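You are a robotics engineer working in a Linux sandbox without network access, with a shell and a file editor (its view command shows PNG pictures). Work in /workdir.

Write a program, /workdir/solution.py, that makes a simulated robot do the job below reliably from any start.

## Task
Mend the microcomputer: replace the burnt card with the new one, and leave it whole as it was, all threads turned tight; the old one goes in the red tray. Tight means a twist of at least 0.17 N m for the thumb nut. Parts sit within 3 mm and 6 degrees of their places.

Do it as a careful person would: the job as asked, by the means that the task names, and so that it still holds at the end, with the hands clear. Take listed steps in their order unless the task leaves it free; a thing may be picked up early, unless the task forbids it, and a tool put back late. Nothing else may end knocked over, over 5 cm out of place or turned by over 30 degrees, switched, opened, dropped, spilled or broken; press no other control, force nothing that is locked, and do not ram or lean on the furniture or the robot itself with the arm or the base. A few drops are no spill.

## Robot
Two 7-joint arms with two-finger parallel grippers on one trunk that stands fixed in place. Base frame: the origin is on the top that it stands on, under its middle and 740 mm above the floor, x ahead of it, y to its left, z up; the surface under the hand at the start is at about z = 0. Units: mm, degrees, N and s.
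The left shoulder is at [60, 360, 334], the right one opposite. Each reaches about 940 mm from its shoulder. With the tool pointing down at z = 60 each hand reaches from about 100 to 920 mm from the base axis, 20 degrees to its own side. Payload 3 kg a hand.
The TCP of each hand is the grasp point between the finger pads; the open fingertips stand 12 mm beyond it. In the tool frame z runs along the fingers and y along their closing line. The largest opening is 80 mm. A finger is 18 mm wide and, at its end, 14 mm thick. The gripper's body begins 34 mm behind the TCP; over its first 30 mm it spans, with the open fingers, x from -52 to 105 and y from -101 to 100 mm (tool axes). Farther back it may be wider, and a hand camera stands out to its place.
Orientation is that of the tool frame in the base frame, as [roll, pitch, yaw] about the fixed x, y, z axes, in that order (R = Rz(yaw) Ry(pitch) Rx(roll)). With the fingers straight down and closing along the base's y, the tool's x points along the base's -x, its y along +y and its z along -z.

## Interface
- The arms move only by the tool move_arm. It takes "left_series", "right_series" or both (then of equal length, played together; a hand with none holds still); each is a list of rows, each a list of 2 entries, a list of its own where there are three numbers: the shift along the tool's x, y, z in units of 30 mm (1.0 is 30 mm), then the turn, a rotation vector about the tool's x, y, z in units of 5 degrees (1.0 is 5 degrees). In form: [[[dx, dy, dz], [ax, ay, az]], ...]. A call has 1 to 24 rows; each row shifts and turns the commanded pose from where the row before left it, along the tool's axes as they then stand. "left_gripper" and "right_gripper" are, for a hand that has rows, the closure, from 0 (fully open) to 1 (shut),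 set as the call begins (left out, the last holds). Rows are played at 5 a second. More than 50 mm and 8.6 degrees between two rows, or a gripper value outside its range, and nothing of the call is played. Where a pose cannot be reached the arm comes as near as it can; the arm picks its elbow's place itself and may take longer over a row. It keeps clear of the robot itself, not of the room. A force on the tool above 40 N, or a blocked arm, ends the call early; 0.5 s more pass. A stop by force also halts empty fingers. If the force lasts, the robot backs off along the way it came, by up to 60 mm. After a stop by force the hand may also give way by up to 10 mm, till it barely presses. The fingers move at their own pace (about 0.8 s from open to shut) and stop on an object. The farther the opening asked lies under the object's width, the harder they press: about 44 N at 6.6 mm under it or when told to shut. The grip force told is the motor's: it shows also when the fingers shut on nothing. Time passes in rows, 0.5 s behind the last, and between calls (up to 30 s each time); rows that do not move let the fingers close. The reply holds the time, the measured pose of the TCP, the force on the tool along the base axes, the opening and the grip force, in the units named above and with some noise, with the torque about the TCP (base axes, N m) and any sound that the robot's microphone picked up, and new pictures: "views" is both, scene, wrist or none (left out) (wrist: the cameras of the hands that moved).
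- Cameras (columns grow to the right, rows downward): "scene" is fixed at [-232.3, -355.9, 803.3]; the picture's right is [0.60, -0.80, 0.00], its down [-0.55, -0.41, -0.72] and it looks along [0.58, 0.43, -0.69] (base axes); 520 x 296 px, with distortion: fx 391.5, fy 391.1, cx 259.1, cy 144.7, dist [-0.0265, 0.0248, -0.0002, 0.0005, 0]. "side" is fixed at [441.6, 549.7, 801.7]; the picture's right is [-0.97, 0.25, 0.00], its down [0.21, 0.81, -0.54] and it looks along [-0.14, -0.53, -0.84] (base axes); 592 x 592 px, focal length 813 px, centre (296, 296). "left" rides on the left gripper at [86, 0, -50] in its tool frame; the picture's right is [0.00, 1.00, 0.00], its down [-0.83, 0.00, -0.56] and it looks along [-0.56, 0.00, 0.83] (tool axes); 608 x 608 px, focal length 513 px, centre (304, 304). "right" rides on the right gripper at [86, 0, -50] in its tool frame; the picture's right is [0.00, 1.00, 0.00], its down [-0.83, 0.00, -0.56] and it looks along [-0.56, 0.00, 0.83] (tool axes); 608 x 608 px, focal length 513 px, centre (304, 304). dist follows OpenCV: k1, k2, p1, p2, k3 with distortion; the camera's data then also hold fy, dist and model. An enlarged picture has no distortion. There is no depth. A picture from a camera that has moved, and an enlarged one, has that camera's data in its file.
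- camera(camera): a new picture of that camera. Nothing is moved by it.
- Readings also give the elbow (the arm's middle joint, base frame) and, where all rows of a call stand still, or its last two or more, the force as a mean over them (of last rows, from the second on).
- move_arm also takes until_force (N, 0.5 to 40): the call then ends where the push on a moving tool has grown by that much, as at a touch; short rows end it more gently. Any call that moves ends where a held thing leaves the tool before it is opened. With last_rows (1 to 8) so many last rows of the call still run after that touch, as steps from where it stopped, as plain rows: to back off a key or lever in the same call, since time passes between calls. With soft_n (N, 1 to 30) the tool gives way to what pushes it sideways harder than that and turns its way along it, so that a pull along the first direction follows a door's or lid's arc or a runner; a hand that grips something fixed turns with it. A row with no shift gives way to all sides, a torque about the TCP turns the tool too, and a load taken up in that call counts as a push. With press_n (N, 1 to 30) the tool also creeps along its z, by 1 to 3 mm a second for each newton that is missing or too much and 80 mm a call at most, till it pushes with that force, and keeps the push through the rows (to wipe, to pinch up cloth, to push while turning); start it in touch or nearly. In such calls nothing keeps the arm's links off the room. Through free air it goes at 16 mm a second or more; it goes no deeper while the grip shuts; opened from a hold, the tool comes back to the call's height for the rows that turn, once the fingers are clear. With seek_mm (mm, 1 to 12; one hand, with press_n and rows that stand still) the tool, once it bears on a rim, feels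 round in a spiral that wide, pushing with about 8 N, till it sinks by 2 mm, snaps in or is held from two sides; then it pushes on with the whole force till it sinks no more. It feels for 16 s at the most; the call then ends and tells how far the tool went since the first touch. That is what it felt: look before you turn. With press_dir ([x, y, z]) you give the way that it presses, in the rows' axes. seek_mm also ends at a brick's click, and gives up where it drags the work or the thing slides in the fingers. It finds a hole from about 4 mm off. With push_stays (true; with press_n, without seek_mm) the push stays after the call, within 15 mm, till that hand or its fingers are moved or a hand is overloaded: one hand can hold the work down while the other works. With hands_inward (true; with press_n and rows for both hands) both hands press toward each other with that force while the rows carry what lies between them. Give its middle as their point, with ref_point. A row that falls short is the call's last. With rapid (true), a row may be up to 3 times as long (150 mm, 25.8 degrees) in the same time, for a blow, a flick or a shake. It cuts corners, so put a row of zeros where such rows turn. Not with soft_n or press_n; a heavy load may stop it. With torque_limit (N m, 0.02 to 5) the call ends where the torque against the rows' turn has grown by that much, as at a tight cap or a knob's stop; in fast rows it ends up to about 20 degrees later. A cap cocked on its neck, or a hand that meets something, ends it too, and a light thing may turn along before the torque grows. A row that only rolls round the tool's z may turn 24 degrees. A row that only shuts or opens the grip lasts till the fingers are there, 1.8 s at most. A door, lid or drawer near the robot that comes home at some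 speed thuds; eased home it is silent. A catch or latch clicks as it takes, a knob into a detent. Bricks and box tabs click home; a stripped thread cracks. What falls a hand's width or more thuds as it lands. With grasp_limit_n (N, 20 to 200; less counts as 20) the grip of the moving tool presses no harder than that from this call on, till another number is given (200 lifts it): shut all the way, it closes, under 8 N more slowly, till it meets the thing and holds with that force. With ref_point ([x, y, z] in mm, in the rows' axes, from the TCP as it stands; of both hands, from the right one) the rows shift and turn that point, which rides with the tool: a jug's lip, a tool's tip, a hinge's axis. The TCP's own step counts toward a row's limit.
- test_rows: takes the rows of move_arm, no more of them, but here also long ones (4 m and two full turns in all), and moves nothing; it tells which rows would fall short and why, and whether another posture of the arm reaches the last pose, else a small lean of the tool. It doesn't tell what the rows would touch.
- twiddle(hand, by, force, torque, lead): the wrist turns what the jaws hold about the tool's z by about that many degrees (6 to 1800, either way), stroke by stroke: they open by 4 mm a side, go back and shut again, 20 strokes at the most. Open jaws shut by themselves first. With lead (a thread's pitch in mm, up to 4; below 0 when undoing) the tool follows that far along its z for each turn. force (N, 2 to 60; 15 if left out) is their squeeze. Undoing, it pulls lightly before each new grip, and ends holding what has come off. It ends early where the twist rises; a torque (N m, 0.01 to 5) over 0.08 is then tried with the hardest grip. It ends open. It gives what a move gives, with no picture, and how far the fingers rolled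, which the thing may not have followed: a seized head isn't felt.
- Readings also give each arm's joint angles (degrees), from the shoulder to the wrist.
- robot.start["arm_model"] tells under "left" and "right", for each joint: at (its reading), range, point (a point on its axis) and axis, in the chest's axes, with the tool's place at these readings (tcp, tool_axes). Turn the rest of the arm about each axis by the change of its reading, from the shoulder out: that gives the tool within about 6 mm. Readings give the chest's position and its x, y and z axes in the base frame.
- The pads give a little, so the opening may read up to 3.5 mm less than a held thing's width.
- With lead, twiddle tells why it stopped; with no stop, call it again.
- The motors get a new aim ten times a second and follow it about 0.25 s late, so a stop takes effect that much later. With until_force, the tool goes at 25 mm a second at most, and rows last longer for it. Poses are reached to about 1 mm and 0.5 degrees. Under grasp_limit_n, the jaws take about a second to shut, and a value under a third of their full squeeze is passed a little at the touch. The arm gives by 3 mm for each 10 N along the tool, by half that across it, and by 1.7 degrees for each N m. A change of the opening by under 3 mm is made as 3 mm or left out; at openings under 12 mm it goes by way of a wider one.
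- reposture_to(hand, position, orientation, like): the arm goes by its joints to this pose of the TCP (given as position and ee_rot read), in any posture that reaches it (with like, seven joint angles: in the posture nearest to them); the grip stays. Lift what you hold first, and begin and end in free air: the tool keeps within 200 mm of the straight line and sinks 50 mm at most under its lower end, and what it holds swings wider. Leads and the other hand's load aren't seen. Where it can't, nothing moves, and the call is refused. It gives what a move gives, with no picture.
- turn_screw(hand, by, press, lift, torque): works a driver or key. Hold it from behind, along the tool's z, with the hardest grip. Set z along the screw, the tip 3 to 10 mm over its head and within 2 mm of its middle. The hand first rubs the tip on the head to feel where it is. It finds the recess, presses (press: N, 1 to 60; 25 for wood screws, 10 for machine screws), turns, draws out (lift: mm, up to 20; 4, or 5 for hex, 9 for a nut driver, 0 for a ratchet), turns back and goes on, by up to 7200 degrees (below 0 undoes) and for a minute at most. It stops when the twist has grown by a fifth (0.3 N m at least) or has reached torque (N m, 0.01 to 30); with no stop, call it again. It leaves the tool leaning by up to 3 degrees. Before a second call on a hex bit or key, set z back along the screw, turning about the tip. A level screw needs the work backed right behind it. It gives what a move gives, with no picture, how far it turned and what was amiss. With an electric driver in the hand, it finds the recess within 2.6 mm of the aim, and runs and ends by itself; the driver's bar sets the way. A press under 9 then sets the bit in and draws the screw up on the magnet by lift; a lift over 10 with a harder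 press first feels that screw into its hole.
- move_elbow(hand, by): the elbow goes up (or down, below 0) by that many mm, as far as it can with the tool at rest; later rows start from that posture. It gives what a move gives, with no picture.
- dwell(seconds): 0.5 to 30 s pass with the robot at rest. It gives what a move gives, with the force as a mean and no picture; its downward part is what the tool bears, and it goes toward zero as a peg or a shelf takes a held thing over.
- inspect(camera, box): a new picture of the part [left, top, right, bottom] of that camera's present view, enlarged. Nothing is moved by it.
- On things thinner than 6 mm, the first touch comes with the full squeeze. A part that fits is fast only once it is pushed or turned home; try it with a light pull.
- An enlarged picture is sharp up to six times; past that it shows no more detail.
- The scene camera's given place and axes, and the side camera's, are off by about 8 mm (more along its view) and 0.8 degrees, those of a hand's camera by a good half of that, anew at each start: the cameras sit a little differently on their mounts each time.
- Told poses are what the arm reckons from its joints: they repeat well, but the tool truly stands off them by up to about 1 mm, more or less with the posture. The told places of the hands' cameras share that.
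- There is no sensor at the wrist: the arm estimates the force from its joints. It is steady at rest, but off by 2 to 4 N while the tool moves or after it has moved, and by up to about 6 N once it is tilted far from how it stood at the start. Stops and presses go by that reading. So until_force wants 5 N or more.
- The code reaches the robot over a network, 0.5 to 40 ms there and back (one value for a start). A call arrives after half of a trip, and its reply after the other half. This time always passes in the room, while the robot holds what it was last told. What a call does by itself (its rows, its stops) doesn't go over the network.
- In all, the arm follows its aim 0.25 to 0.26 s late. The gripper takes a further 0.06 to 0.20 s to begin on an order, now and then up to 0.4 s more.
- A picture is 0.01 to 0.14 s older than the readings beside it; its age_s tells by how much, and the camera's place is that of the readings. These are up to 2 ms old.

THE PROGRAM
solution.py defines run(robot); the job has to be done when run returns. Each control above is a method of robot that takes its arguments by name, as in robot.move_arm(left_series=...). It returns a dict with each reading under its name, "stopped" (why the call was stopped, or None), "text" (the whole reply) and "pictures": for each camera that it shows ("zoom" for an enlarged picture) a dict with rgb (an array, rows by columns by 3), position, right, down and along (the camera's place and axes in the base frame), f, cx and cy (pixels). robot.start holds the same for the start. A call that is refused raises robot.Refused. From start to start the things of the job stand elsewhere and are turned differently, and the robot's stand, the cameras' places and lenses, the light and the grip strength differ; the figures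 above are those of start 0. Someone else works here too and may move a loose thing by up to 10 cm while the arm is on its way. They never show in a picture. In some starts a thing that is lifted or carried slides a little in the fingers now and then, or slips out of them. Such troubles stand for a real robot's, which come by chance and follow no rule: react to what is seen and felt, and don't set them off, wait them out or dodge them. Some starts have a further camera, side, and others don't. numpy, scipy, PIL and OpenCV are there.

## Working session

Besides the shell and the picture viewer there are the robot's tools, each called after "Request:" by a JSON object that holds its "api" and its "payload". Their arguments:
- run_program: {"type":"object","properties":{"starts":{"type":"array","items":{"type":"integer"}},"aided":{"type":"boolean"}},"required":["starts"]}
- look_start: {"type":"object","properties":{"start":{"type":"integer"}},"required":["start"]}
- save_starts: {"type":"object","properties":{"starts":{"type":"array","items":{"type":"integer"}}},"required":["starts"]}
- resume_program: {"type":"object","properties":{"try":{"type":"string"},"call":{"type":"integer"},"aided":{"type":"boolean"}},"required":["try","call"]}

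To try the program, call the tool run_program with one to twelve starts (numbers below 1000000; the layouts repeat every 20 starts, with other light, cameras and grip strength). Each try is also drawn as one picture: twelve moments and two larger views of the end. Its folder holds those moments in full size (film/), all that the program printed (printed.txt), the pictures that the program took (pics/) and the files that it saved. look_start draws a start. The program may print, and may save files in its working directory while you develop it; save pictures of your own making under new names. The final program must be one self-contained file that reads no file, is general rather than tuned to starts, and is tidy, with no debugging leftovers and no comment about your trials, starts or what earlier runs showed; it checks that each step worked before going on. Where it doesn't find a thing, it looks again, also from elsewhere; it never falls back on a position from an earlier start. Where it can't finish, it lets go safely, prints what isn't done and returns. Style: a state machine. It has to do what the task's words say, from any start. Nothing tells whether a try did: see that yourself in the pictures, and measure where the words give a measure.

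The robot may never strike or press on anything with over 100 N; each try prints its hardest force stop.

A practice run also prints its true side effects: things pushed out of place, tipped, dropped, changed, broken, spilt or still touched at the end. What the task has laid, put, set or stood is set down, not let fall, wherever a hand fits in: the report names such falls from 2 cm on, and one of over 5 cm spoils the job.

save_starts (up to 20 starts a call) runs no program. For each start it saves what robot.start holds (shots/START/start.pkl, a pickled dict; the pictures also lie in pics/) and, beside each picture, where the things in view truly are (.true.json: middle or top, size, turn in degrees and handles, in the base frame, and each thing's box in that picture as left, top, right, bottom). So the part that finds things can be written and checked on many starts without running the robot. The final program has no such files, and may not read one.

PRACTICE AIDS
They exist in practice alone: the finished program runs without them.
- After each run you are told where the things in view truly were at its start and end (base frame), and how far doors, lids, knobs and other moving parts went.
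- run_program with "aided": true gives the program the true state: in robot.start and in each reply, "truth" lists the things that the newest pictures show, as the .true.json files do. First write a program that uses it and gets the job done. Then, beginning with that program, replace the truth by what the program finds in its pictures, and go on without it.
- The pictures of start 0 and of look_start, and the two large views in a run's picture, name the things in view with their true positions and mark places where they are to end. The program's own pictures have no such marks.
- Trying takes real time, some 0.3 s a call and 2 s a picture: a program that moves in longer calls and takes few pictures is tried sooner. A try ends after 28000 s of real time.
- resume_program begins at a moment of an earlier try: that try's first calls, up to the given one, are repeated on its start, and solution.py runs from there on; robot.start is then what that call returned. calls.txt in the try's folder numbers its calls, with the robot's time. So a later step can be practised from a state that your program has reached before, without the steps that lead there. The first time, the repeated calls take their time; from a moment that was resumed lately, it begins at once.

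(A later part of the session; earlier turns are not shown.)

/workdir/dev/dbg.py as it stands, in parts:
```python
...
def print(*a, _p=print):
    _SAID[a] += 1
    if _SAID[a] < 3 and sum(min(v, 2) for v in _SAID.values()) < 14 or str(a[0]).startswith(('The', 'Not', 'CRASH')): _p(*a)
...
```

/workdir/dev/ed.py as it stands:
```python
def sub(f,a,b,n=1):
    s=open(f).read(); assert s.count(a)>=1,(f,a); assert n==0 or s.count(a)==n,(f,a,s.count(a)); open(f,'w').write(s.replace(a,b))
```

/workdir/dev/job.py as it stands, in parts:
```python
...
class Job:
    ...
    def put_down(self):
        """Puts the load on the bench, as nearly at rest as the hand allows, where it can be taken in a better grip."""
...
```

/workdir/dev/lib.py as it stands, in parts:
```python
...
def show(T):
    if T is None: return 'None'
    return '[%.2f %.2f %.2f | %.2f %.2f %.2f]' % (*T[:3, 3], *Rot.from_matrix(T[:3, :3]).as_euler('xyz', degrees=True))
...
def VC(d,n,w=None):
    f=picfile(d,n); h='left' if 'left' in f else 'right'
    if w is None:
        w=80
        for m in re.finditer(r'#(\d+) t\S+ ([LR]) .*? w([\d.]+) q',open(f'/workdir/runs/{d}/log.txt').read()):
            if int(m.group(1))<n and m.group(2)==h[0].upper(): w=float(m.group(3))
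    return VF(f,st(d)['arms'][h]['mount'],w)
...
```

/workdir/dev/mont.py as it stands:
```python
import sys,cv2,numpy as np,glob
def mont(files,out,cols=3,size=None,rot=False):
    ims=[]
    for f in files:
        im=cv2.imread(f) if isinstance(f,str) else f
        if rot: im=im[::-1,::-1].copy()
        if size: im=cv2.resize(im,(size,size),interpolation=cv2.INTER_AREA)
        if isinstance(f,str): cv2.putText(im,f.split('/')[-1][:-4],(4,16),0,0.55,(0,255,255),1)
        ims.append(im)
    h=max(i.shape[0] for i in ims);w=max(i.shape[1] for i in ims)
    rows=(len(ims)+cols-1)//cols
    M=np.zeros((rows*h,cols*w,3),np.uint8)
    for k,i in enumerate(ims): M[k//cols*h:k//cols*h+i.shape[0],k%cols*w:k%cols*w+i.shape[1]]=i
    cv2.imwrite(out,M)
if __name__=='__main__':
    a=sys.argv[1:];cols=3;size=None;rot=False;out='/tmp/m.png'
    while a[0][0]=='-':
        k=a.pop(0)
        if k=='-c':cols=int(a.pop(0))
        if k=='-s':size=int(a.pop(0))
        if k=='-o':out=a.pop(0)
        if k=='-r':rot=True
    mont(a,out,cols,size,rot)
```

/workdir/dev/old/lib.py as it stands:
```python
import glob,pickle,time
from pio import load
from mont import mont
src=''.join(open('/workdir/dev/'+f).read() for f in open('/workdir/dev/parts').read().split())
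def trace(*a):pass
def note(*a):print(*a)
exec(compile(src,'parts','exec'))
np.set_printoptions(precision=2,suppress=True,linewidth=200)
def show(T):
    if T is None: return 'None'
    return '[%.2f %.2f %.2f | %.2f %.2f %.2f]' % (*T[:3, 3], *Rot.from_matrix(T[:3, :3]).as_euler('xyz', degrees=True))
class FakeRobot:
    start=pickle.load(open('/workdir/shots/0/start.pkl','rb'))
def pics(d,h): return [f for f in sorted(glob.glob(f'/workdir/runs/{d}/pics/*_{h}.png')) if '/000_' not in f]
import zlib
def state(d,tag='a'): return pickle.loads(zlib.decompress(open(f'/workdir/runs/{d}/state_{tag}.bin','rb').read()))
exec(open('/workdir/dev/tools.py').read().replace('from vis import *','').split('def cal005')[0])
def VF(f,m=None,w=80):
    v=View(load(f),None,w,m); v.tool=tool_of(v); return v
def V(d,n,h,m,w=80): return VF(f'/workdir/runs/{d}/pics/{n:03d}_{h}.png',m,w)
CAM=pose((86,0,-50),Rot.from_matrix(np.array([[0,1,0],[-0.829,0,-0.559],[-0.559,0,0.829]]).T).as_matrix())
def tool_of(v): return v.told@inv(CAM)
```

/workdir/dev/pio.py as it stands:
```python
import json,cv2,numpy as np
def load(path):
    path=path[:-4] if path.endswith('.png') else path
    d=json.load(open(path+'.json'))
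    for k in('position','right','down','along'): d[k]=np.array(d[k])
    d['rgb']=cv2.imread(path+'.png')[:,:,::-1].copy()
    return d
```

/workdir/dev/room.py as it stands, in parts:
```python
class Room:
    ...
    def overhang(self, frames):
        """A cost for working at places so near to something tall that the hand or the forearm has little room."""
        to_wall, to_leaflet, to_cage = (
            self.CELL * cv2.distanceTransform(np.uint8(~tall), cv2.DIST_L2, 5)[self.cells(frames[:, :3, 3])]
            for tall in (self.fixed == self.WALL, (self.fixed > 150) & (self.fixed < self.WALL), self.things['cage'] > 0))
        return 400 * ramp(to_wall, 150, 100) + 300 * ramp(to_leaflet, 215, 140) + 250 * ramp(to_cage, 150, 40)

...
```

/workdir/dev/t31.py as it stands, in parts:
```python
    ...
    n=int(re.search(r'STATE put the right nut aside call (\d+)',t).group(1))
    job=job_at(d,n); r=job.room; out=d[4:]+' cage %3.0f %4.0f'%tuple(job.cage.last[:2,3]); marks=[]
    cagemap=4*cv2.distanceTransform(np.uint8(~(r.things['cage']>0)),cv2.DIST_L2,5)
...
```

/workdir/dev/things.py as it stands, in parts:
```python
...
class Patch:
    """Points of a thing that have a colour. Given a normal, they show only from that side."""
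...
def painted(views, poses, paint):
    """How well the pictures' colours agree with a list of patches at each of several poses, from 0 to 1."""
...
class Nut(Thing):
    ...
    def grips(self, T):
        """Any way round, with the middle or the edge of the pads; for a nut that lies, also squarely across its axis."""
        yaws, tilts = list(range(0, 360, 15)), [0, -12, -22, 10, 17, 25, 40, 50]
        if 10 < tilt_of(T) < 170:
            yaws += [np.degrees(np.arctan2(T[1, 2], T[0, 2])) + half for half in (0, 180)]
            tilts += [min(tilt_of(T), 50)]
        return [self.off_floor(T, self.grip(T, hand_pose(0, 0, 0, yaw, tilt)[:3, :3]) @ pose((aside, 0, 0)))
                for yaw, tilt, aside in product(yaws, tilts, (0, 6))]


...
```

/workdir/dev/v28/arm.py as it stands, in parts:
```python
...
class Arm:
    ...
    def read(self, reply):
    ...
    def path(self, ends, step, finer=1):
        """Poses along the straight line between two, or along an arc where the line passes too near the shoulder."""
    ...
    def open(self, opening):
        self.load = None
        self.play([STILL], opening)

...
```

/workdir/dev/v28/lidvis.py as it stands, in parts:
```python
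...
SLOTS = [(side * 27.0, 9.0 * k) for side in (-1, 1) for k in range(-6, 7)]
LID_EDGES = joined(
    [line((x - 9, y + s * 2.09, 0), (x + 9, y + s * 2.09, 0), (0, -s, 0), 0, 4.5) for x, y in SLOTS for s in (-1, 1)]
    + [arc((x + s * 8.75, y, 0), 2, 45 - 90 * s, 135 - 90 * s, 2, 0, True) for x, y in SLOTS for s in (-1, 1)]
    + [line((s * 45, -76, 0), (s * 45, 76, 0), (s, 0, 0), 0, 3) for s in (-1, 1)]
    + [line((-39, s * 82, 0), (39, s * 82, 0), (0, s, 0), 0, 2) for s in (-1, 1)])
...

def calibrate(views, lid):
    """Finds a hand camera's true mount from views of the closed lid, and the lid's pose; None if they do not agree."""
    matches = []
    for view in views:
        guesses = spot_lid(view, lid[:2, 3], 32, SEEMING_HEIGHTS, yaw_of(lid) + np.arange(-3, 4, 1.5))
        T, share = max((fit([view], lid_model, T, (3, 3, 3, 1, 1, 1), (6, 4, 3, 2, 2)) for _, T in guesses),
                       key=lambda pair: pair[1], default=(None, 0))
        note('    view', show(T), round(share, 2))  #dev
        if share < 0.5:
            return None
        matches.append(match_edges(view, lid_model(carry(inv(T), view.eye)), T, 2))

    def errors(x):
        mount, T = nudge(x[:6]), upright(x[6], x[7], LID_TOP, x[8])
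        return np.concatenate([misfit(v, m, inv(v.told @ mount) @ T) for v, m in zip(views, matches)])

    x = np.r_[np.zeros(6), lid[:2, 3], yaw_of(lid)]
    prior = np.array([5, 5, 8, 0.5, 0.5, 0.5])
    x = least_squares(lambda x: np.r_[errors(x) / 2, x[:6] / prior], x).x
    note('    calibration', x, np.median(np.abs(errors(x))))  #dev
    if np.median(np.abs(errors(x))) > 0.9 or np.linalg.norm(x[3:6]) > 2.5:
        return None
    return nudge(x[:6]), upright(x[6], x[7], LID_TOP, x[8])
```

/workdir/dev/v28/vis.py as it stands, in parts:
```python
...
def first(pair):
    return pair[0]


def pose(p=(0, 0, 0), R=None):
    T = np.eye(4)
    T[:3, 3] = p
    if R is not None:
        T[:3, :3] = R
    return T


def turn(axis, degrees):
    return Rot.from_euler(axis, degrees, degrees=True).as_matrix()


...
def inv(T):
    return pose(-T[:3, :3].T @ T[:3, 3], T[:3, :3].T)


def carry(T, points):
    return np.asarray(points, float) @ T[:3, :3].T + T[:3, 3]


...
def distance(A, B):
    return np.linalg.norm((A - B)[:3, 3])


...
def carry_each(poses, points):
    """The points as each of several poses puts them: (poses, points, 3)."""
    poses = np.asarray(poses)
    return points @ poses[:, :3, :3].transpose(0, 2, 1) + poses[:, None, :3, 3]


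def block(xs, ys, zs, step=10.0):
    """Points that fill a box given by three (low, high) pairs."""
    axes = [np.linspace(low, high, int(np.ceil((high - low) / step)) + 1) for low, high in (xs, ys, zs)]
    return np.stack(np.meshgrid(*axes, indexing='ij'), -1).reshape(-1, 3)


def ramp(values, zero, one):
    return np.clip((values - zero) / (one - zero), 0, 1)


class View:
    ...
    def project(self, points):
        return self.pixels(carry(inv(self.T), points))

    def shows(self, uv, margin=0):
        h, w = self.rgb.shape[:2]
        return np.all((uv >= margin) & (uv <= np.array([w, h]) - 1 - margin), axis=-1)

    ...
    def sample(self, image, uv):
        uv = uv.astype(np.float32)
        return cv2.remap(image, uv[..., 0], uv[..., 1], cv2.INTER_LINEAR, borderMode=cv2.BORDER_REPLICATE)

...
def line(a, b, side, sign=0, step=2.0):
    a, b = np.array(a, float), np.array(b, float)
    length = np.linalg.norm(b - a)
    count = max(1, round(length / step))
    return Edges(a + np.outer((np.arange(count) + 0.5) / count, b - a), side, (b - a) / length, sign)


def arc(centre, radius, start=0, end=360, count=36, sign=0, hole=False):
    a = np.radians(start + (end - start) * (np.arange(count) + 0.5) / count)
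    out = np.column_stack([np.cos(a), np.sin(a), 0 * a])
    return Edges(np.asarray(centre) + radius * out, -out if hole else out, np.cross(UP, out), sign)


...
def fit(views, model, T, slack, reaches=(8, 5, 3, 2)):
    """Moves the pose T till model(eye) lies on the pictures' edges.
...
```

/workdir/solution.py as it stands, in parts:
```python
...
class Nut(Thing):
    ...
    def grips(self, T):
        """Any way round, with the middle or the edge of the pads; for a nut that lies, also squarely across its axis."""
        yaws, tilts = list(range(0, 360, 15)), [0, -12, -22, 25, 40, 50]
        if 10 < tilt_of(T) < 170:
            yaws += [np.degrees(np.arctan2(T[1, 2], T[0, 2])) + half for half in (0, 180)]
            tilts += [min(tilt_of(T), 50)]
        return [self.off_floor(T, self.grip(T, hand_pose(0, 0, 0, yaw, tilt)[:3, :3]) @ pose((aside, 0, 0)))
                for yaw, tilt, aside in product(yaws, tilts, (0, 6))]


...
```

View /workdir/dev/v.png

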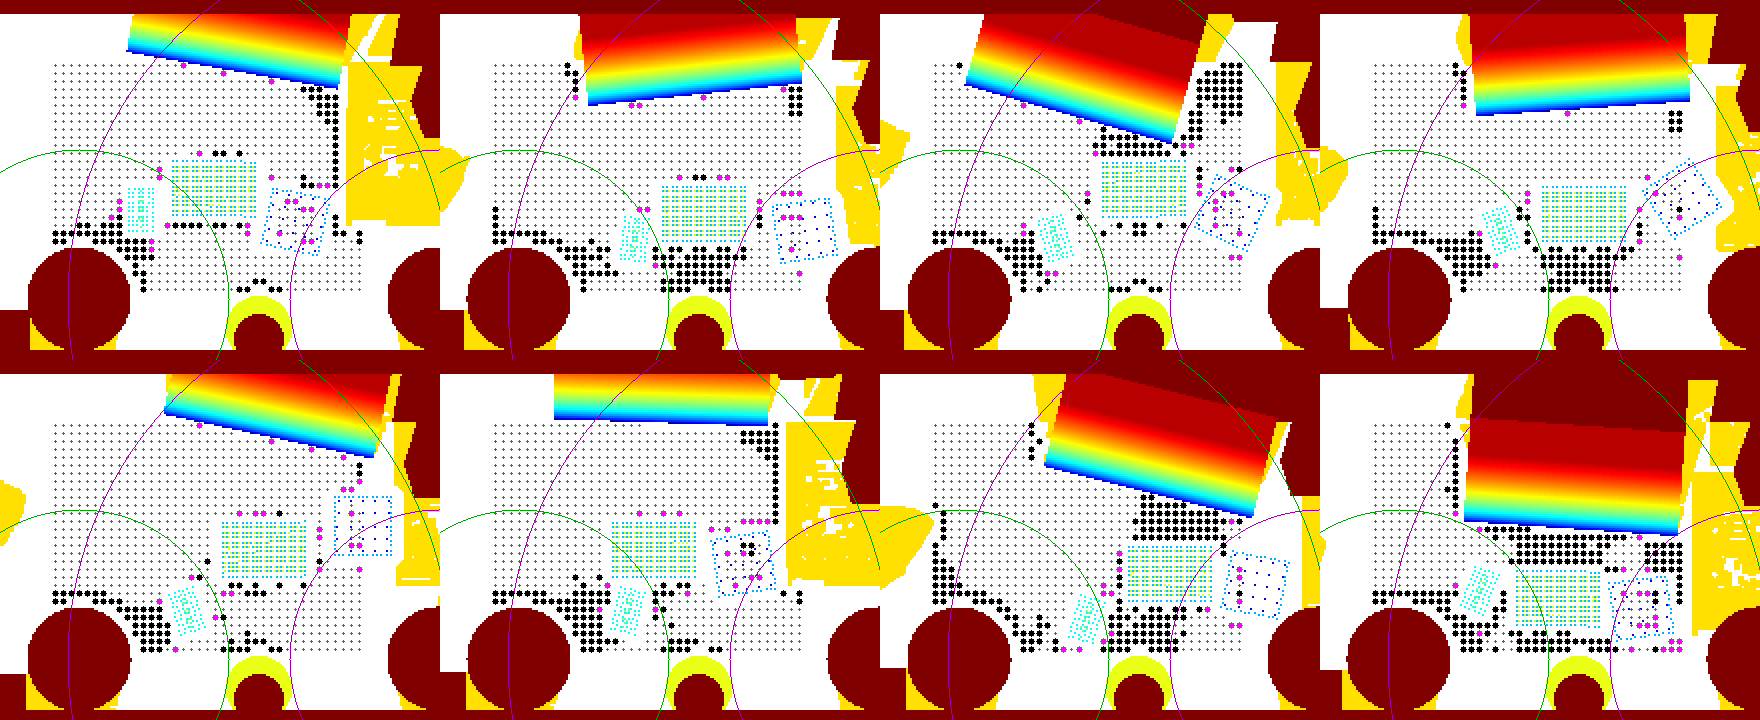

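```bash
cd /workdir/dev; ./py <<'EOF'
from ed import sub
sub('things.py', "[0, -12, -22, 10, 17, 25, 40, 50]", "[0, -12, -22, 25, 40, 50]")
sub('room.py', "400 * ramp(to_wall, 150, 100) + 300 * ramp(to_leaflet, 215, 140) + 250 * ramp(to_cage, 150, 40)", "600 * ramp(to_wall, 150, 75) + 600 * ramp(to_leaflet, 215, 65) + 600 * ramp(to_cage, 140, 40)")
EOF
sed -i "s#^ds=.*#ds=[os.path.basename(d) for d in sorted(glob.glob('/workdir/runs/028_*'))+sorted(glob.glob('/workdir/runs/030_*'))][2:22]#; s#^    job=job_at(d,n); r=job.room;#    job=job_at(d,n); r=job.room; X,Y=r.xy[...,0],r.xy[...,1]; r.fixed[(X>440)\&(X<=630)\&(Y>600)\&(Y<750)\&(r.fixed==r.WALL)]=0;#" t31.py; ./py < t31.py
```

```text
start132 cage 230   39  |  452  436 y  30 cage 353 oh   0  |  324  292 y 210 cage 180 oh   0  |  388  372 y -45 cage 272 oh  63
start133 cage 279   39  |  452  -92 y  15 cage 129 oh 246  |  308  308 y 225 cage 189 oh 156  |  132 -124 y -90 cage 122 oh 153
start134 cage 230  -10  |  452  372 y  30 cage 340 oh   0  |  276  212 y 225 cage 140 oh  42  |  356  324 y -75 cage 266 oh  29
start135 cage 179   -9  |  468  420 y  15 cage 420 oh   0  |  324  340 y 225 cage 286 oh 214  |  436  564 y -90 cage 532 oh   0
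start136 cage 280   91  |  148  -92 y -75 cage 126 oh 162  |  324  308 y 225 cage 136 oh  24  |  404  388 y -60 cage 229 oh   0
start137 cage 230   40  |  468  484 y  30 cage 398 oh   3  |  324  292 y 225 cage 176 oh   0  |  388  404 y -15 cage 300 oh  86
start138 cage 229   90  |  484  596 y  30 cage 463 oh  76  |  308  308 y 225 cage 141 oh 172  |  468  516 y -30 cage 385 oh 367
start139 cage 229   89  |  436  500 y   0 cage 358 oh   0  |  308  356 y 225 cage 189 oh  19  |  372  436 y -45 cage 281 oh  86
start140 cage 281  -10  |  132 -124 y-105 cage 102 oh 269  |  292  244 y 225 cage 173 oh   0  |  356  308 y -75 cage 240 oh 160
start141 cage 180   41  |  244 -124 y-105 cage  86 oh 373  |  276  228 y  30 cage 113 oh 491  |  436  596 y -90 cage 512 oh   0
start142 cage 280   90  |  420  292 y  30 cage 146 oh   0  |  324  308 y 225 cage 136 oh  24  |  468  404 y -45 cage 264 oh   0
start143 cage 231  -10  |  388 -156 y -60 cage 121 oh 274  |  292  212 y 225 cage 142 oh   0  |  468  436 y -90 cage 401 oh   0
start144 cage 280  -10  |  132 -124 y-105 cage 102 oh 269  |  292  212 y 225 cage 140 oh   0  |  372  324 y -90 cage 260 oh 135
start145 cage 230  -10  |  452  420 y  15 cage 381 oh   0  |  292  212 y 225 cage 142 oh   9  |  484  564 y -90 cage 531 oh  16
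start146 cage 279  -10  |  404  196 y  30 cage 142 oh   0  |  292  212 y 225 cage 140 oh   0  |  452  308 y -45 cage 260 oh   0
start147 cage 279   91  |  404  292 y  30 cage 139 oh  15  |  324  308 y 225 cage 136 oh  24  |  436  420 y -45 cage 268 oh   0
start148 cage 230  -60  |  308  164 y  15 cage 149 oh  45  |  228  164 y 225 cage 144 oh   0  |  468  372 y -90 cage 391 oh   3
start149 cage 180   41  |  452  436 y  15 cage 379 oh   0  |  308  292 y 180 cage 182 oh 364  |  436  580 y -90 cage 495 oh   0
start150 cage 280   91  |  372  452 y  60 cage 288 oh 185  |  308  308 y 225 cage 137 oh 159  |  484  484 y -90 cage 342 oh 259
start151 cage 280   -9  |  356  228 y  15 cage 160 oh  10  |  292  244 y 225 cage 173 oh   0  |  388  340 y -30 cage 278 oh   0
```

View /workdir/dev/v.png

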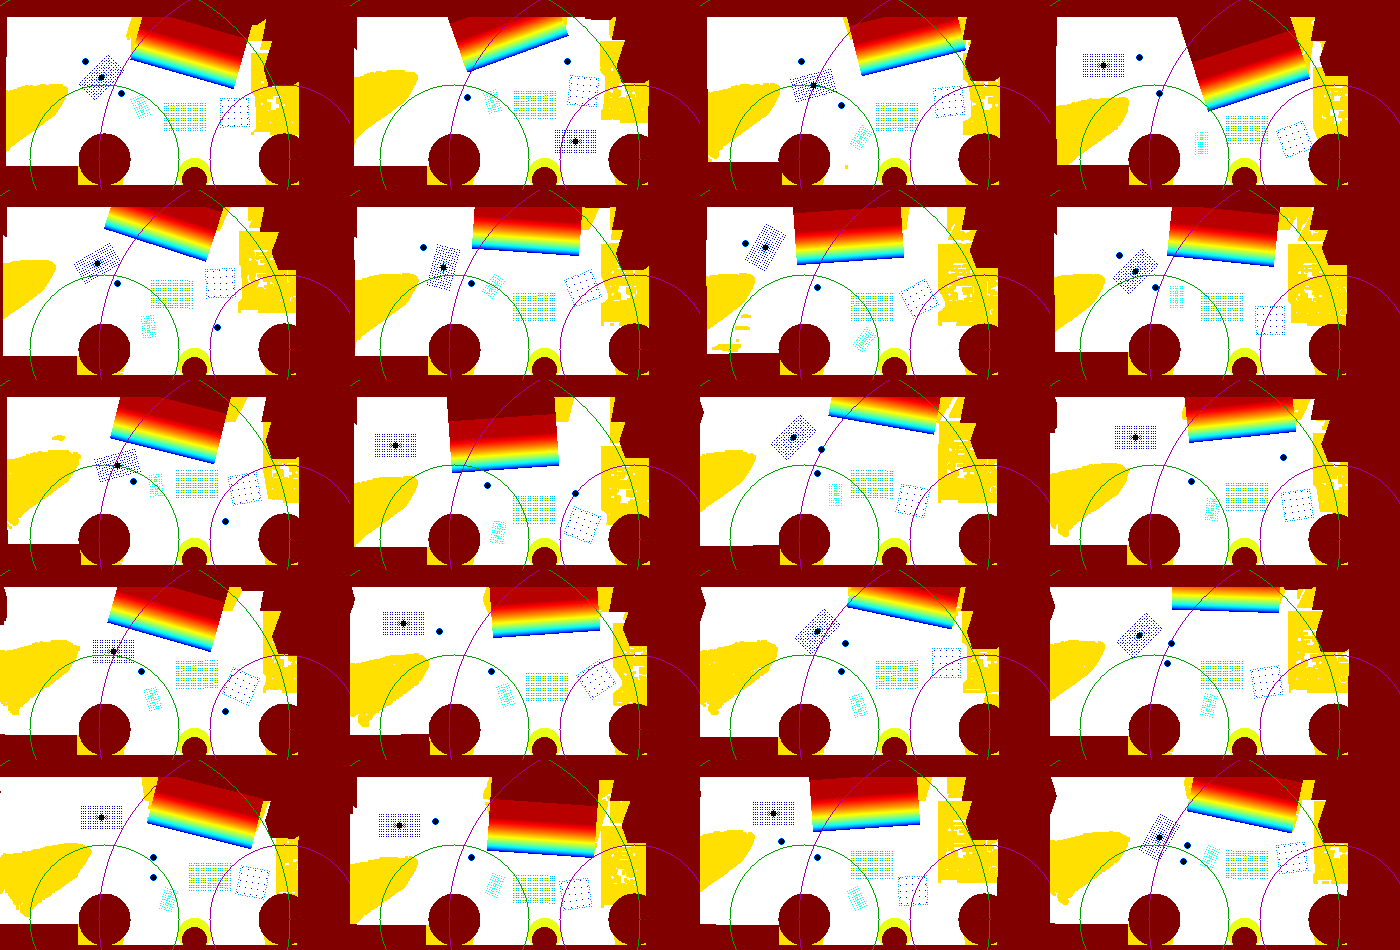

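```bash
cd /workdir/dev; ./py <<'EOF'
from ed import sub
sub('room.py', "600 * ramp(to_cage, 140, 40)", "500 * ramp(to_cage, 120, 40)")
EOF
./py < t31.py
```

```text
start132 cage 230   39  |  452  436 y  30 cage 353 oh   0  |  324  292 y 210 cage 180 oh   0  |  388  372 y -45 cage 272 oh  63
start133 cage 279   39  |  164 -124 y -15 cage 100 oh 125  |  132  116 y 210 cage  93 oh 231  |  452  -76 y -60 cage 126 oh 205
start134 cage 230  -10  |  452  372 y  30 cage 340 oh   0  |  260  196 y 225 cage 125 oh   0  |  356  324 y -75 cage 266 oh  29
start135 cage 179   -9  |  468  420 y  15 cage 420 oh   0  |  324  340 y 225 cage 286 oh 214  |  436  564 y -90 cage 532 oh   0
start136 cage 280   91  |  148  -92 y -75 cage 126 oh  75  |  324  292 y 225 cage 120 oh   0  |  404  388 y -60 cage 229 oh   0
start137 cage 230   40  |  164 -124 y -60 cage  86 oh 210  |  324  292 y 225 cage 176 oh   0  |  484  500 y -90 cage 420 oh  16
start138 cage 229   90  |  372  -44 y  15 cage 101 oh 438  |  308  292 y 225 cage 125 oh 172  |  484  612 y -45 cage 479 oh  55
start139 cage 229   89  |  436  500 y   0 cage 358 oh   0  |  308  356 y 225 cage 189 oh  19  |  372  436 y -45 cage 281 oh  86
start140 cage 281  -10  |  132 -124 y-105 cage 102 oh 153  |  292  244 y 225 cage 173 oh   0  |  356  308 y -75 cage 240 oh 160
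start141 cage 180   41  |  244 -124 y-105 cage  86 oh 262  |  276  228 y  30 cage 113 oh 373  |  436  596 y -90 cage 512 oh   0
start142 cage 280   90  |  420  260 y  45 cage 121 oh  19  |  340  292 y 225 cage 121 oh   0  |  452  404 y -90 cage 255 oh   0
start143 cage 231  -10  |  372 -156 y -75 cage 109 oh 169  |  276  196 y 225 cage 124 oh   0  |  468  436 y -90 cage 401 oh   0
start144 cage 280  -10  |  132 -124 y-105 cage 102 oh 153  |  292  196 y 225 cage 124 oh   0  |  372  324 y-105 cage 260 oh 135
start145 cage 230  -10  |  388 -140 y   0 cage 113 oh 344  |  292  212 y 225 cage 142 oh   9  |  468  420 y -90 cage 388 oh   0
start146 cage 279  -10  |  404  180 y  30 cage 129 oh   0  |  276  196 y 225 cage 125 oh   0  |  452  308 y -60 cage 260 oh   0
start147 cage 279   91  |  404  276 y  30 cage 126 oh  12  |  324  292 y 225 cage 120 oh   0  |  436  420 y -90 cage 268 oh   0
start148 cage 230  -60  |  292  148 y   0 cage 130 oh   0  |  228  148 y 225 cage 128 oh   0  |  468  372 y -90 cage 391 oh   3
start149 cage 180   41  |  452  436 y  15 cage 379 oh   0  |  308  292 y 180 cage 182 oh 364  |  436  580 y -90 cage 495 oh   0
start150 cage 280   91  |  372  452 y  60 cage 288 oh 185  |  308  292 y 225 cage 121 oh 140  |  484  484 y -90 cage 342 oh 259
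start151 cage 280   -9  |  356  228 y  15 cage 160 oh  10  |  292  244 y 225 cage 173 oh   0  |  388  340 y -30 cage 278 oh   0
```

```bash
cd /workdir/dev; cp lidvis.py lidvis.bak; cp things.py things.bak3; cp job.py job.bak3; ./py <<'EOF'
from ed import sub
sub('lidvis.py', '''def calibrate(views, lid):''', '''def slits(view):
    """The picture's long, solid patches: for each, its middle and half of its length as a vector."""
    found = []
    for region in cv2.MSER_create(4, 25, 4000).detectRegions(np.uint8(view.smooth.mean(2)))[0]:
        middle, (spreads, axes) = region.mean(0), np.linalg.eigh(np.cov(region.T))
        solid = spreads[1] > 6 * spreads[0] > 0 and len(region) > 11 * np.sqrt(spreads.prod())
        if solid and all(np.linalg.norm(middle - other) > 3 for other, _ in found):
            found.append((middle, axes[:, 1] * np.sqrt(3 * spreads[1])))
    return np.array(found).reshape(-1, 2, 2)


def slit_rows(view):
    """The ends (slit, end, pixel) of like, evenly spaced slits, row by row, the longest first."""
    middles, halves = slits(view).transpose(1, 0, 2)
    rows = []
    for k, half in enumerate(halves):
        along = halves * np.sign(halves @ half)[:, None]
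        apart = np.linalg.norm(middles - middles[k], axis=1)
        for second in np.argsort(apart)[1:4]:
            row = [k, second]
            while len(row) < 13:
                step = middles[row[-1]] - middles[row[-2]]
                off = np.linalg.norm(middles - middles[row[-1]] - step, axis=1) / np.linalg.norm(step)
                if off.min() > 0.2 or np.linalg.norm(along[off.argmin()] - along[row[-1]]) > 0.2 * np.linalg.norm(half):
                    break
                row.append(off.argmin())
            if len(row) > 4 and np.linalg.norm(along[second] - half) < 0.2 * np.linalg.norm(half):
                rows.append((set(row), middles[row, None] + along[row, None] * [[-1], [1]]))
    rows.sort(key=lambda row: -len(row[0]))
    return [ends for k, (row, ends) in enumerate(rows) if not any(row & other for other, _ in rows[:k])]


def spot_tilted_lid(view):
    """Poses, with scores, in which a row of slits may be one of the lid's, whichever face of it shows."""
    camera, found = np.array([[view.f, 0, view.centre[0]], [0, view.f, view.centre[1]], [0, 0, 1]]), []
    vents = np.array([(x + u, y, 0) for x, y in SLOTS for u in (-8, 0, 8)])
    bars = np.vstack([vents + (0, 4.5, 0), vents - (0, 4.5, 0), vents[np.abs(vents[:, 1]) > 50] * (1, 7 / 6, 1)])
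    shades = np.log(view.smooth.mean(2) + 20)
    for ends in slit_rows(view)[:3]:
        row = np.array([(x, 9.0 * k, 0) for k in range(len(ends)) for x in (-10.5, 10.5)])
        for spin, shift in zip(*cv2.solvePnPGeneric(row, ends.reshape(-1, 2), camera, None, flags=cv2.SOLVEPNP_IPPE)[1:3]):
            T = view.T @ pose(shift[:, 0], cv2.Rodrigues(spin)[0])
            T = T @ pose(R=turn('y', 180 * (carry(inv(T), view.eye)[2] < 0)))
            poses = np.array([T @ pose(R=turn('y', roll)) @ pose((x, 54 - 9 * k, 0))
                              for roll in range(-24, 25, 3) for x in (-27, 27) for k in range(14 - len(ends))])
            light, dark = (view.sample(shades, view.project(carry_each(poses, points))).mean(1) for points in (bars, vents))
            found += [(0.5, poses[k]) for k in np.argsort(-np.abs(light - dark))[:3]]
    return found


def calibrate(views, lid):''')
EOF
cat > t33.py <<'EOF'
from lib import *
d='030_start158'; ims=[]
for n in (175,178,181,183,185,187,204,206,266,268,270,272):
    v=VC(d,n); t=time.time(); rows=slit_rows(v); t1=time.time()-t
    g=spot_tilted_lid(v)
    fits=sorted(((*fit([v],lid_model,T,(3,3,3,4,8,3),(10,6,3,2)),) for _,T in g),key=lambda p:-p[1])
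    print(n,len(slits(v)),[len(r) for r in rows],'%.1f %.1f'%(t1,time.time()-t),[(show(T),round(s,2)) for T,s in fits[:2]])
    im=np.ascontiguousarray(np.uint8(v.rgb[...,::-1]))
    for r in rows:
        for a,b in r: cv2.line(im,tuple(np.int32(a)),tuple(np.int32(b)),(0,255,255),1)
    if fits:
        for p in v.project(carry(fits[0][0],LID_EDGES.points)): cv2.circle(im,tuple(np.int32(p)),1,(0,0,255),-1)
    ims.append(cv2.resize(im,None,fx=.7,fy=.7,interpolation=cv2.INTER_AREA))
cv2.imwrite('v.png',np.vstack([np.hstack(ims[k:k+4]) for k in range(0,len(ims),4)]))
EOF
./py < t33.py
```

```text
175 70 [13, 9, 7, 5] 0.1 0.6 [('[336.66 118.55 24.83 | 0.09 3.66 12.96]', np.float64(1.0)), ('[336.66 118.55 24.83 | 0.09 3.66 12.96]', np.float64(1.0))]
178 47 [13, 13] 0.1 0.4 [('[336.88 118.53 24.92 | 0.05 -3.77 -167.05]', np.float64(1.0)), ('[336.88 118.53 24.92 | 0.05 -3.77 -167.05]', np.float64(1.0))]
181 101 [13, 11, 8, 8, 7] 0.1 0.7 [('[335.89 118.48 24.55 | 0.18 -3.58 -167.02]', np.float64(1.0)), ('[335.88 118.48 24.54 | 0.18 -3.58 -167.02]', np.float64(1.0))]
183 115 [13, 13, 11, 7] 0.1 0.7 [('[336.56 118.95 25.21 | 0.30 4.13 13.13]', np.float64(1.0)), ('[336.56 118.95 25.20 | 0.30 4.13 13.13]', np.float64(1.0))]
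185 78 [13, 13, 9, 8] 0.1 0.6 [('[337.19 118.48 25.25 | 0.01 3.71 12.94]', np.float64(1.0)), ('[337.19 118.47 25.25 | 0.01 3.71 12.94]', np.float64(1.0))]
187 44 [13, 13] 0.1 0.4 [('[336.99 118.79 24.91 | -0.09 3.69 13.01]', np.float64(1.0)), ('[336.99 118.79 24.92 | -0.10 3.69 13.01]', np.float64(1.0))]
204 34 [] 0.0 0.1 []
206 48 [13, 13] 0.1 0.4 [('[336.97 118.76 25.12 | 0.07 -3.68 -167.11]', np.float64(1.0)), ('[336.96 118.76 25.12 | 0.07 -3.68 -167.11]', np.float64(1.0))]
266 87 [13, 9, 8, 7] 0.1 0.7 [('[337.30 119.34 25.34 | -0.18 3.61 13.08]', np.float64(1.0)), ('[337.30 119.34 25.35 | -0.18 3.61 13.08]', np.float64(1.0))]
268 106 [13, 13, 13, 9, 9] 0.1 0.8 [('[337.21 119.53 24.75 | -0.08 3.63 13.11]', np.float64(1.0)), ('[337.21 119.53 24.75 | -0.08 3.63 13.11]', np.float64(1.0))]
270 121 [13, 13, 8, 7] 0.1 0.8 [('[338.33 119.52 23.80 | 0.16 3.64 13.09]', np.float64(1.0)), ('[338.33 119.51 23.82 | 0.16 3.64 13.09]', np.float64(1.0))]
272 94 [13, 10, 6] 0.1 0.7 [('[337.61 119.82 24.46 | 0.08 -3.48 -166.96]', np.float64(0.99)), ('[337.48 119.92 24.19 | 0.00 -3.49 -166.98]', np.float64(0.98))]
```

View /workdir/dev/v.png

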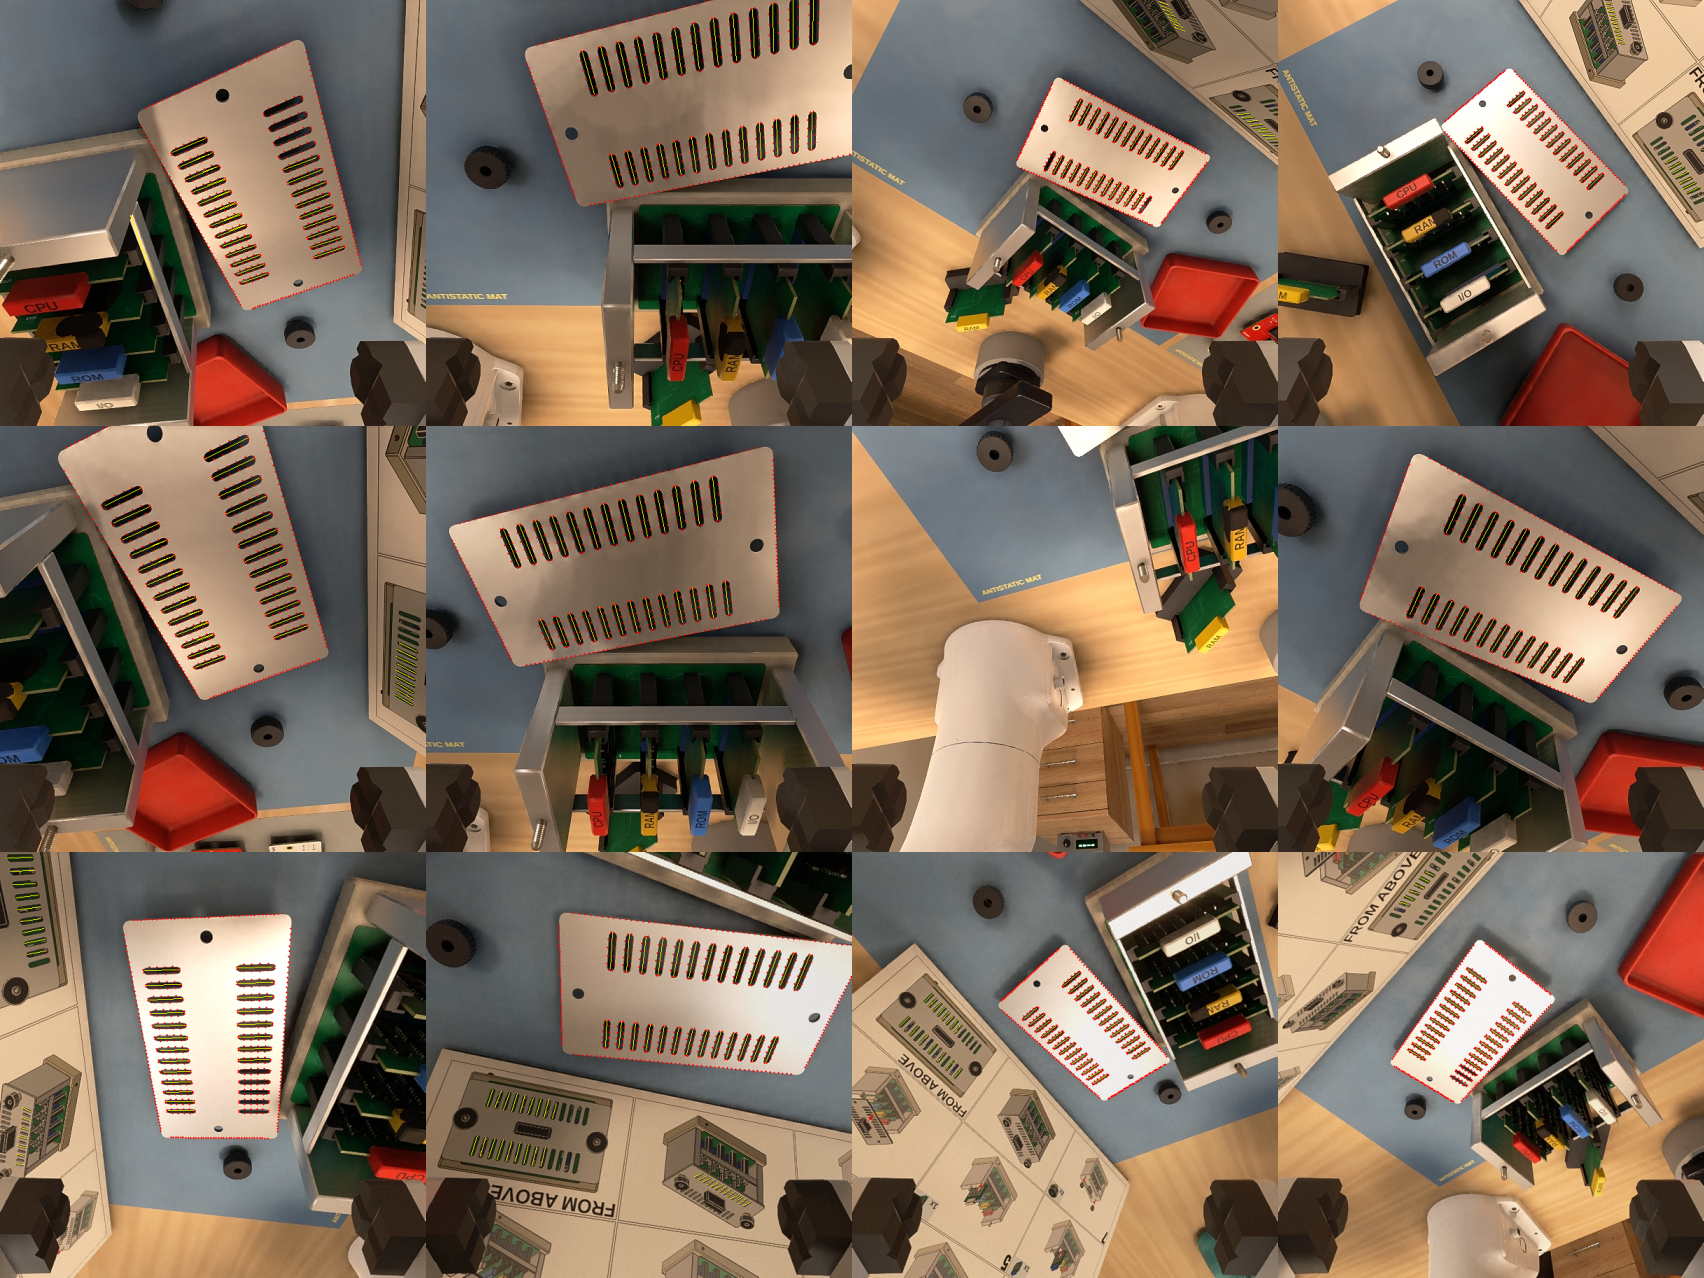

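```bash
cd /workdir/dev; cat > t34.py <<'EOF'
from lib import *
import os
FLIP=pose(R=turn('y',180))
face=[Patch('dark', block((-4,4),(-15,15),(15,15),4),(0,0,1)), Patch('not dark', block((-8,8),(-15,15),(0,0),4),(0,0,-1))]
ring=[Patch('not dark', np.vstack([arc((0,y,0),8,count=10).points for y in (-72,72)]))]
def show_view(d,n):
    v=VC(d,n); g=spot_tilted_lid(v)
    fits=sorted(((*fit([v],lid_model,T,(3,3,3,4,8,3),(10,6,3,2)),) for _,T in g),key=lambda p:-p[1])
    keep=[]
    for T,s in fits:
        if s>.5 and all(distance(T,K)>30 for K,_ in keep): keep.append((T,s))
    for T,s in keep: print(d[4:],n,show(T),'%.2f'%s,painted([v],np.array([T,T@FLIP]),face),painted([v],T[None],ring))
    if not keep: print(d[4:],n,'none')
for n in (175,181,183,266,268,270,272): show_view('030_start158',n)
for d in [os.path.basename(d) for d in sorted(glob.glob('/workdir/runs/028_*'))+sorted(glob.glob('/workdir/runs/030_*'))]:
    t=open(f'/workdir/runs/{d}/log.txt').read()
    m=re.search(r'release<put_down[^\n]*\n\s*#(\d+) picture[^\n]*\n\s*refit lid',t)
    if m: show_view(d,int(m.group(1)))
EOF
./py < t34.py
```

```text
start158 175 [336.66 118.55 24.83 | 0.09 3.66 12.96] 1.00 [0.04 0.77] [0.77]
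start158 181 [335.89 118.48 24.55 | 0.18 -3.58 -167.02] 1.00 [0.04 0.77] [0.77]
start158 181 [474.08 111.13 -296.08 | 67.37 -28.85 115.63] 0.81 [0.26 0.2 ] [0.31]
start158 181 [485.23 61.50 -274.03 | -66.29 57.07 114.03] 0.68 [0.28 0.62] [0.45]
start158 183 [336.56 118.95 25.21 | 0.30 4.13 13.13] 1.00 [0.04 0.77] [0.77]
start158 183 [722.37 326.70 -345.83 | 5.10 -24.46 158.67] 0.92 [0.72 0.49] [0.54]
start158 183 [702.64 320.97 -307.97 | -97.49 41.75 97.09] 0.86 [0.34 0.21] [0.36]
start158 183 [679.97 344.65 -325.96 | -1.15 -31.94 166.17] 0.81 [0.32 0.06] [0.44]
start158 266 [337.30 119.34 25.34 | -0.18 3.61 13.08] 1.00 [0.04 0.77] [0.77]
start158 266 [510.27 100.94 -68.44 | 5.04 -58.60 1.14] 0.78 [0.12 0.61] [0.64]
start158 268 [337.21 119.53 24.75 | -0.08 3.63 13.11] 1.00 [0.04 0.77] [0.77]
start158 268 [757.83 378.40 -186.97 | 11.89 3.51 -10.75] 0.86 [0.77 0.28] [0.36]
start158 268 [732.63 355.17 -165.17 | 112.63 -36.14 -84.56] 0.77 [0.37 0.17] [0.16]
start158 268 [707.72 389.43 -182.38 | 13.42 12.82 -6.53] 0.75 [0.53 0.04] [0.33]
start158 268 [733.77 398.46 -200.72 | 114.21 -34.37 -89.85] 0.63 [0.66 0.14] [0.34]
start158 270 [338.33 119.52 23.80 | 0.16 3.64 13.09] 1.00 [0.04 0.77] [0.77]
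start158 270 [565.58 99.61 -133.55 | 1.01 -60.92 3.96] 0.99 [0.36 0.38] [0.04]
start158 270 [586.87 80.13 -165.60 | 10.54 -3.92 11.48] 0.56 [0.16 0.67] [0.74]
start158 272 [337.61 119.82 24.46 | 0.08 -3.48 -166.96] 0.99 [0.04 0.77] [0.77]
start158 272 [447.14 79.02 -132.78 | -2.03 -56.79 6.22] 0.80 [0.42 0.33] [0.13]
start158 272 [474.26 94.34 -139.69 | 44.91 51.42 42.63] 0.80 [0.45 0.4 ] [0.44]
start130 177 [355.75 451.73 2.35 | 0.04 0.06 44.22] 1.00 [0.77 0.11] [0.74]
start130 177 [317.05 414.17 2.58 | 0.07 0.28 44.15] 0.91 [0.25 0.46] [0.22]
start130 177 [394.37 489.35 2.32 | -0.00 -0.06 44.30] 0.80 [0.04 0.76] [0.3]
start131 174 [388.66 308.80 2.47 | -0.03 -0.06 -149.86] 1.00 [0.77 0.11] [0.73]
start132 175 [452.50 437.27 2.69 | -0.05 -0.05 0.17] 1.00 [0.77 0.18] [0.74]
start133 174 [436.48 -45.29 2.47 | -0.08 0.02 30.52] 1.00 [0.77 0.11] [0.77]
start133 174 [483.17 -17.94 3.38 | -0.39 -2.45 30.62] 0.63 [0.1  0.72] [0.52]
start134 174 [452.81 372.41 2.54 | -0.20 0.09 0.05] 1.00 [0.77 0.26] [0.74]
start135 176 [467.63 419.70 2.24 | 0.13 -0.15 179.99] 1.00 [0.77 0.14] [0.77]
start135 176 [413.74 419.80 2.45 | 0.05 -0.05 179.96] 0.72 [0.15 0.58] [0.13]
start136 175 [389.33 340.23 2.64 | -0.07 0.09 59.91] 1.00 [0.77 0.16] [0.77]
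start136 175 [416.34 386.90 2.60 | -0.09 -0.01 60.00] 0.57 [0.11 0.73] [0.4]
start137 177 [483.64 484.32 2.73 | 0.08 -0.15 -179.99] 1.00 [0.77 0.14] [0.77]
start137 177 [429.69 484.34 2.99 | 0.08 -0.39 179.93] 0.60 [0.13 0.67] [0.09]
start138 178 [467.56 516.26 2.55 | -0.01 0.05 0.33] 1.00 [0.77 0.13] [0.74]
start138 178 [413.60 515.93 2.58 | 0.06 -0.21 -179.75] 0.78 [0.11 0.42] [0.32]
start139 176 [451.14 499.94 2.54 | 0.01 0.07 0.42] 1.00 [0.77 0.18] [0.76]
start140 174 [357.04 339.52 2.38 | -0.17 -0.14 29.93] 1.00 [0.77 0.17] [0.76]
start141 178 [435.60 499.40 2.18 | -0.08 0.12 0.38] 1.00 [0.77 0.15] [0.75]
start142 178 [420.31 323.05 2.03 | -0.26 0.18 45.04] 1.00 [0.77 0.11] [0.76]
start143 176 [468.94 436.49 1.93 | -0.32 0.14 0.11] 1.00 [0.77 0.14] [0.76]
start144 183 [356.91 307.51 2.58 | -0.08 0.06 0.42] 1.00 [0.77 0.19] [0.76]
start145 176 [468.02 419.43 2.30 | -0.11 0.05 -0.23] 1.00 [0.77 0.13] [0.74]
start145 176 [414.08 419.72 2.54 | 0.09 -0.34 179.68] 0.86 [0.11 0.65] [0.1]
start146 176 [404.51 195.25 2.50 | -0.02 0.02 15.65] 1.00 [0.77 0.14] [0.77]
start146 176 [352.41 180.61 3.67 | -0.22 2.71 15.51] 0.68 [0.15 0.66] [0.58]
start146 176 [456.44 209.82 2.56 | -0.03 -0.20 15.74] 0.67 [0.04 0.7 ] [0.39]
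start147 177 [404.13 340.17 2.55 | -0.10 -0.13 44.97] 1.00 [0.77 0.11] [0.77]
start148 176 [468.00 372.00 2.31 | -0.10 0.20 -0.18] 1.00 [0.77 0.25] [0.76]
start149 192 [435.82 579.05 2.69 | -0.07 -0.02 -0.06] 1.00 [0.77 0.18] [0.77]
start151 176 [388.63 323.70 2.25 | 0.01 -0.05 -135.25] 1.00 [0.77 0.1 ] [0.74]
```

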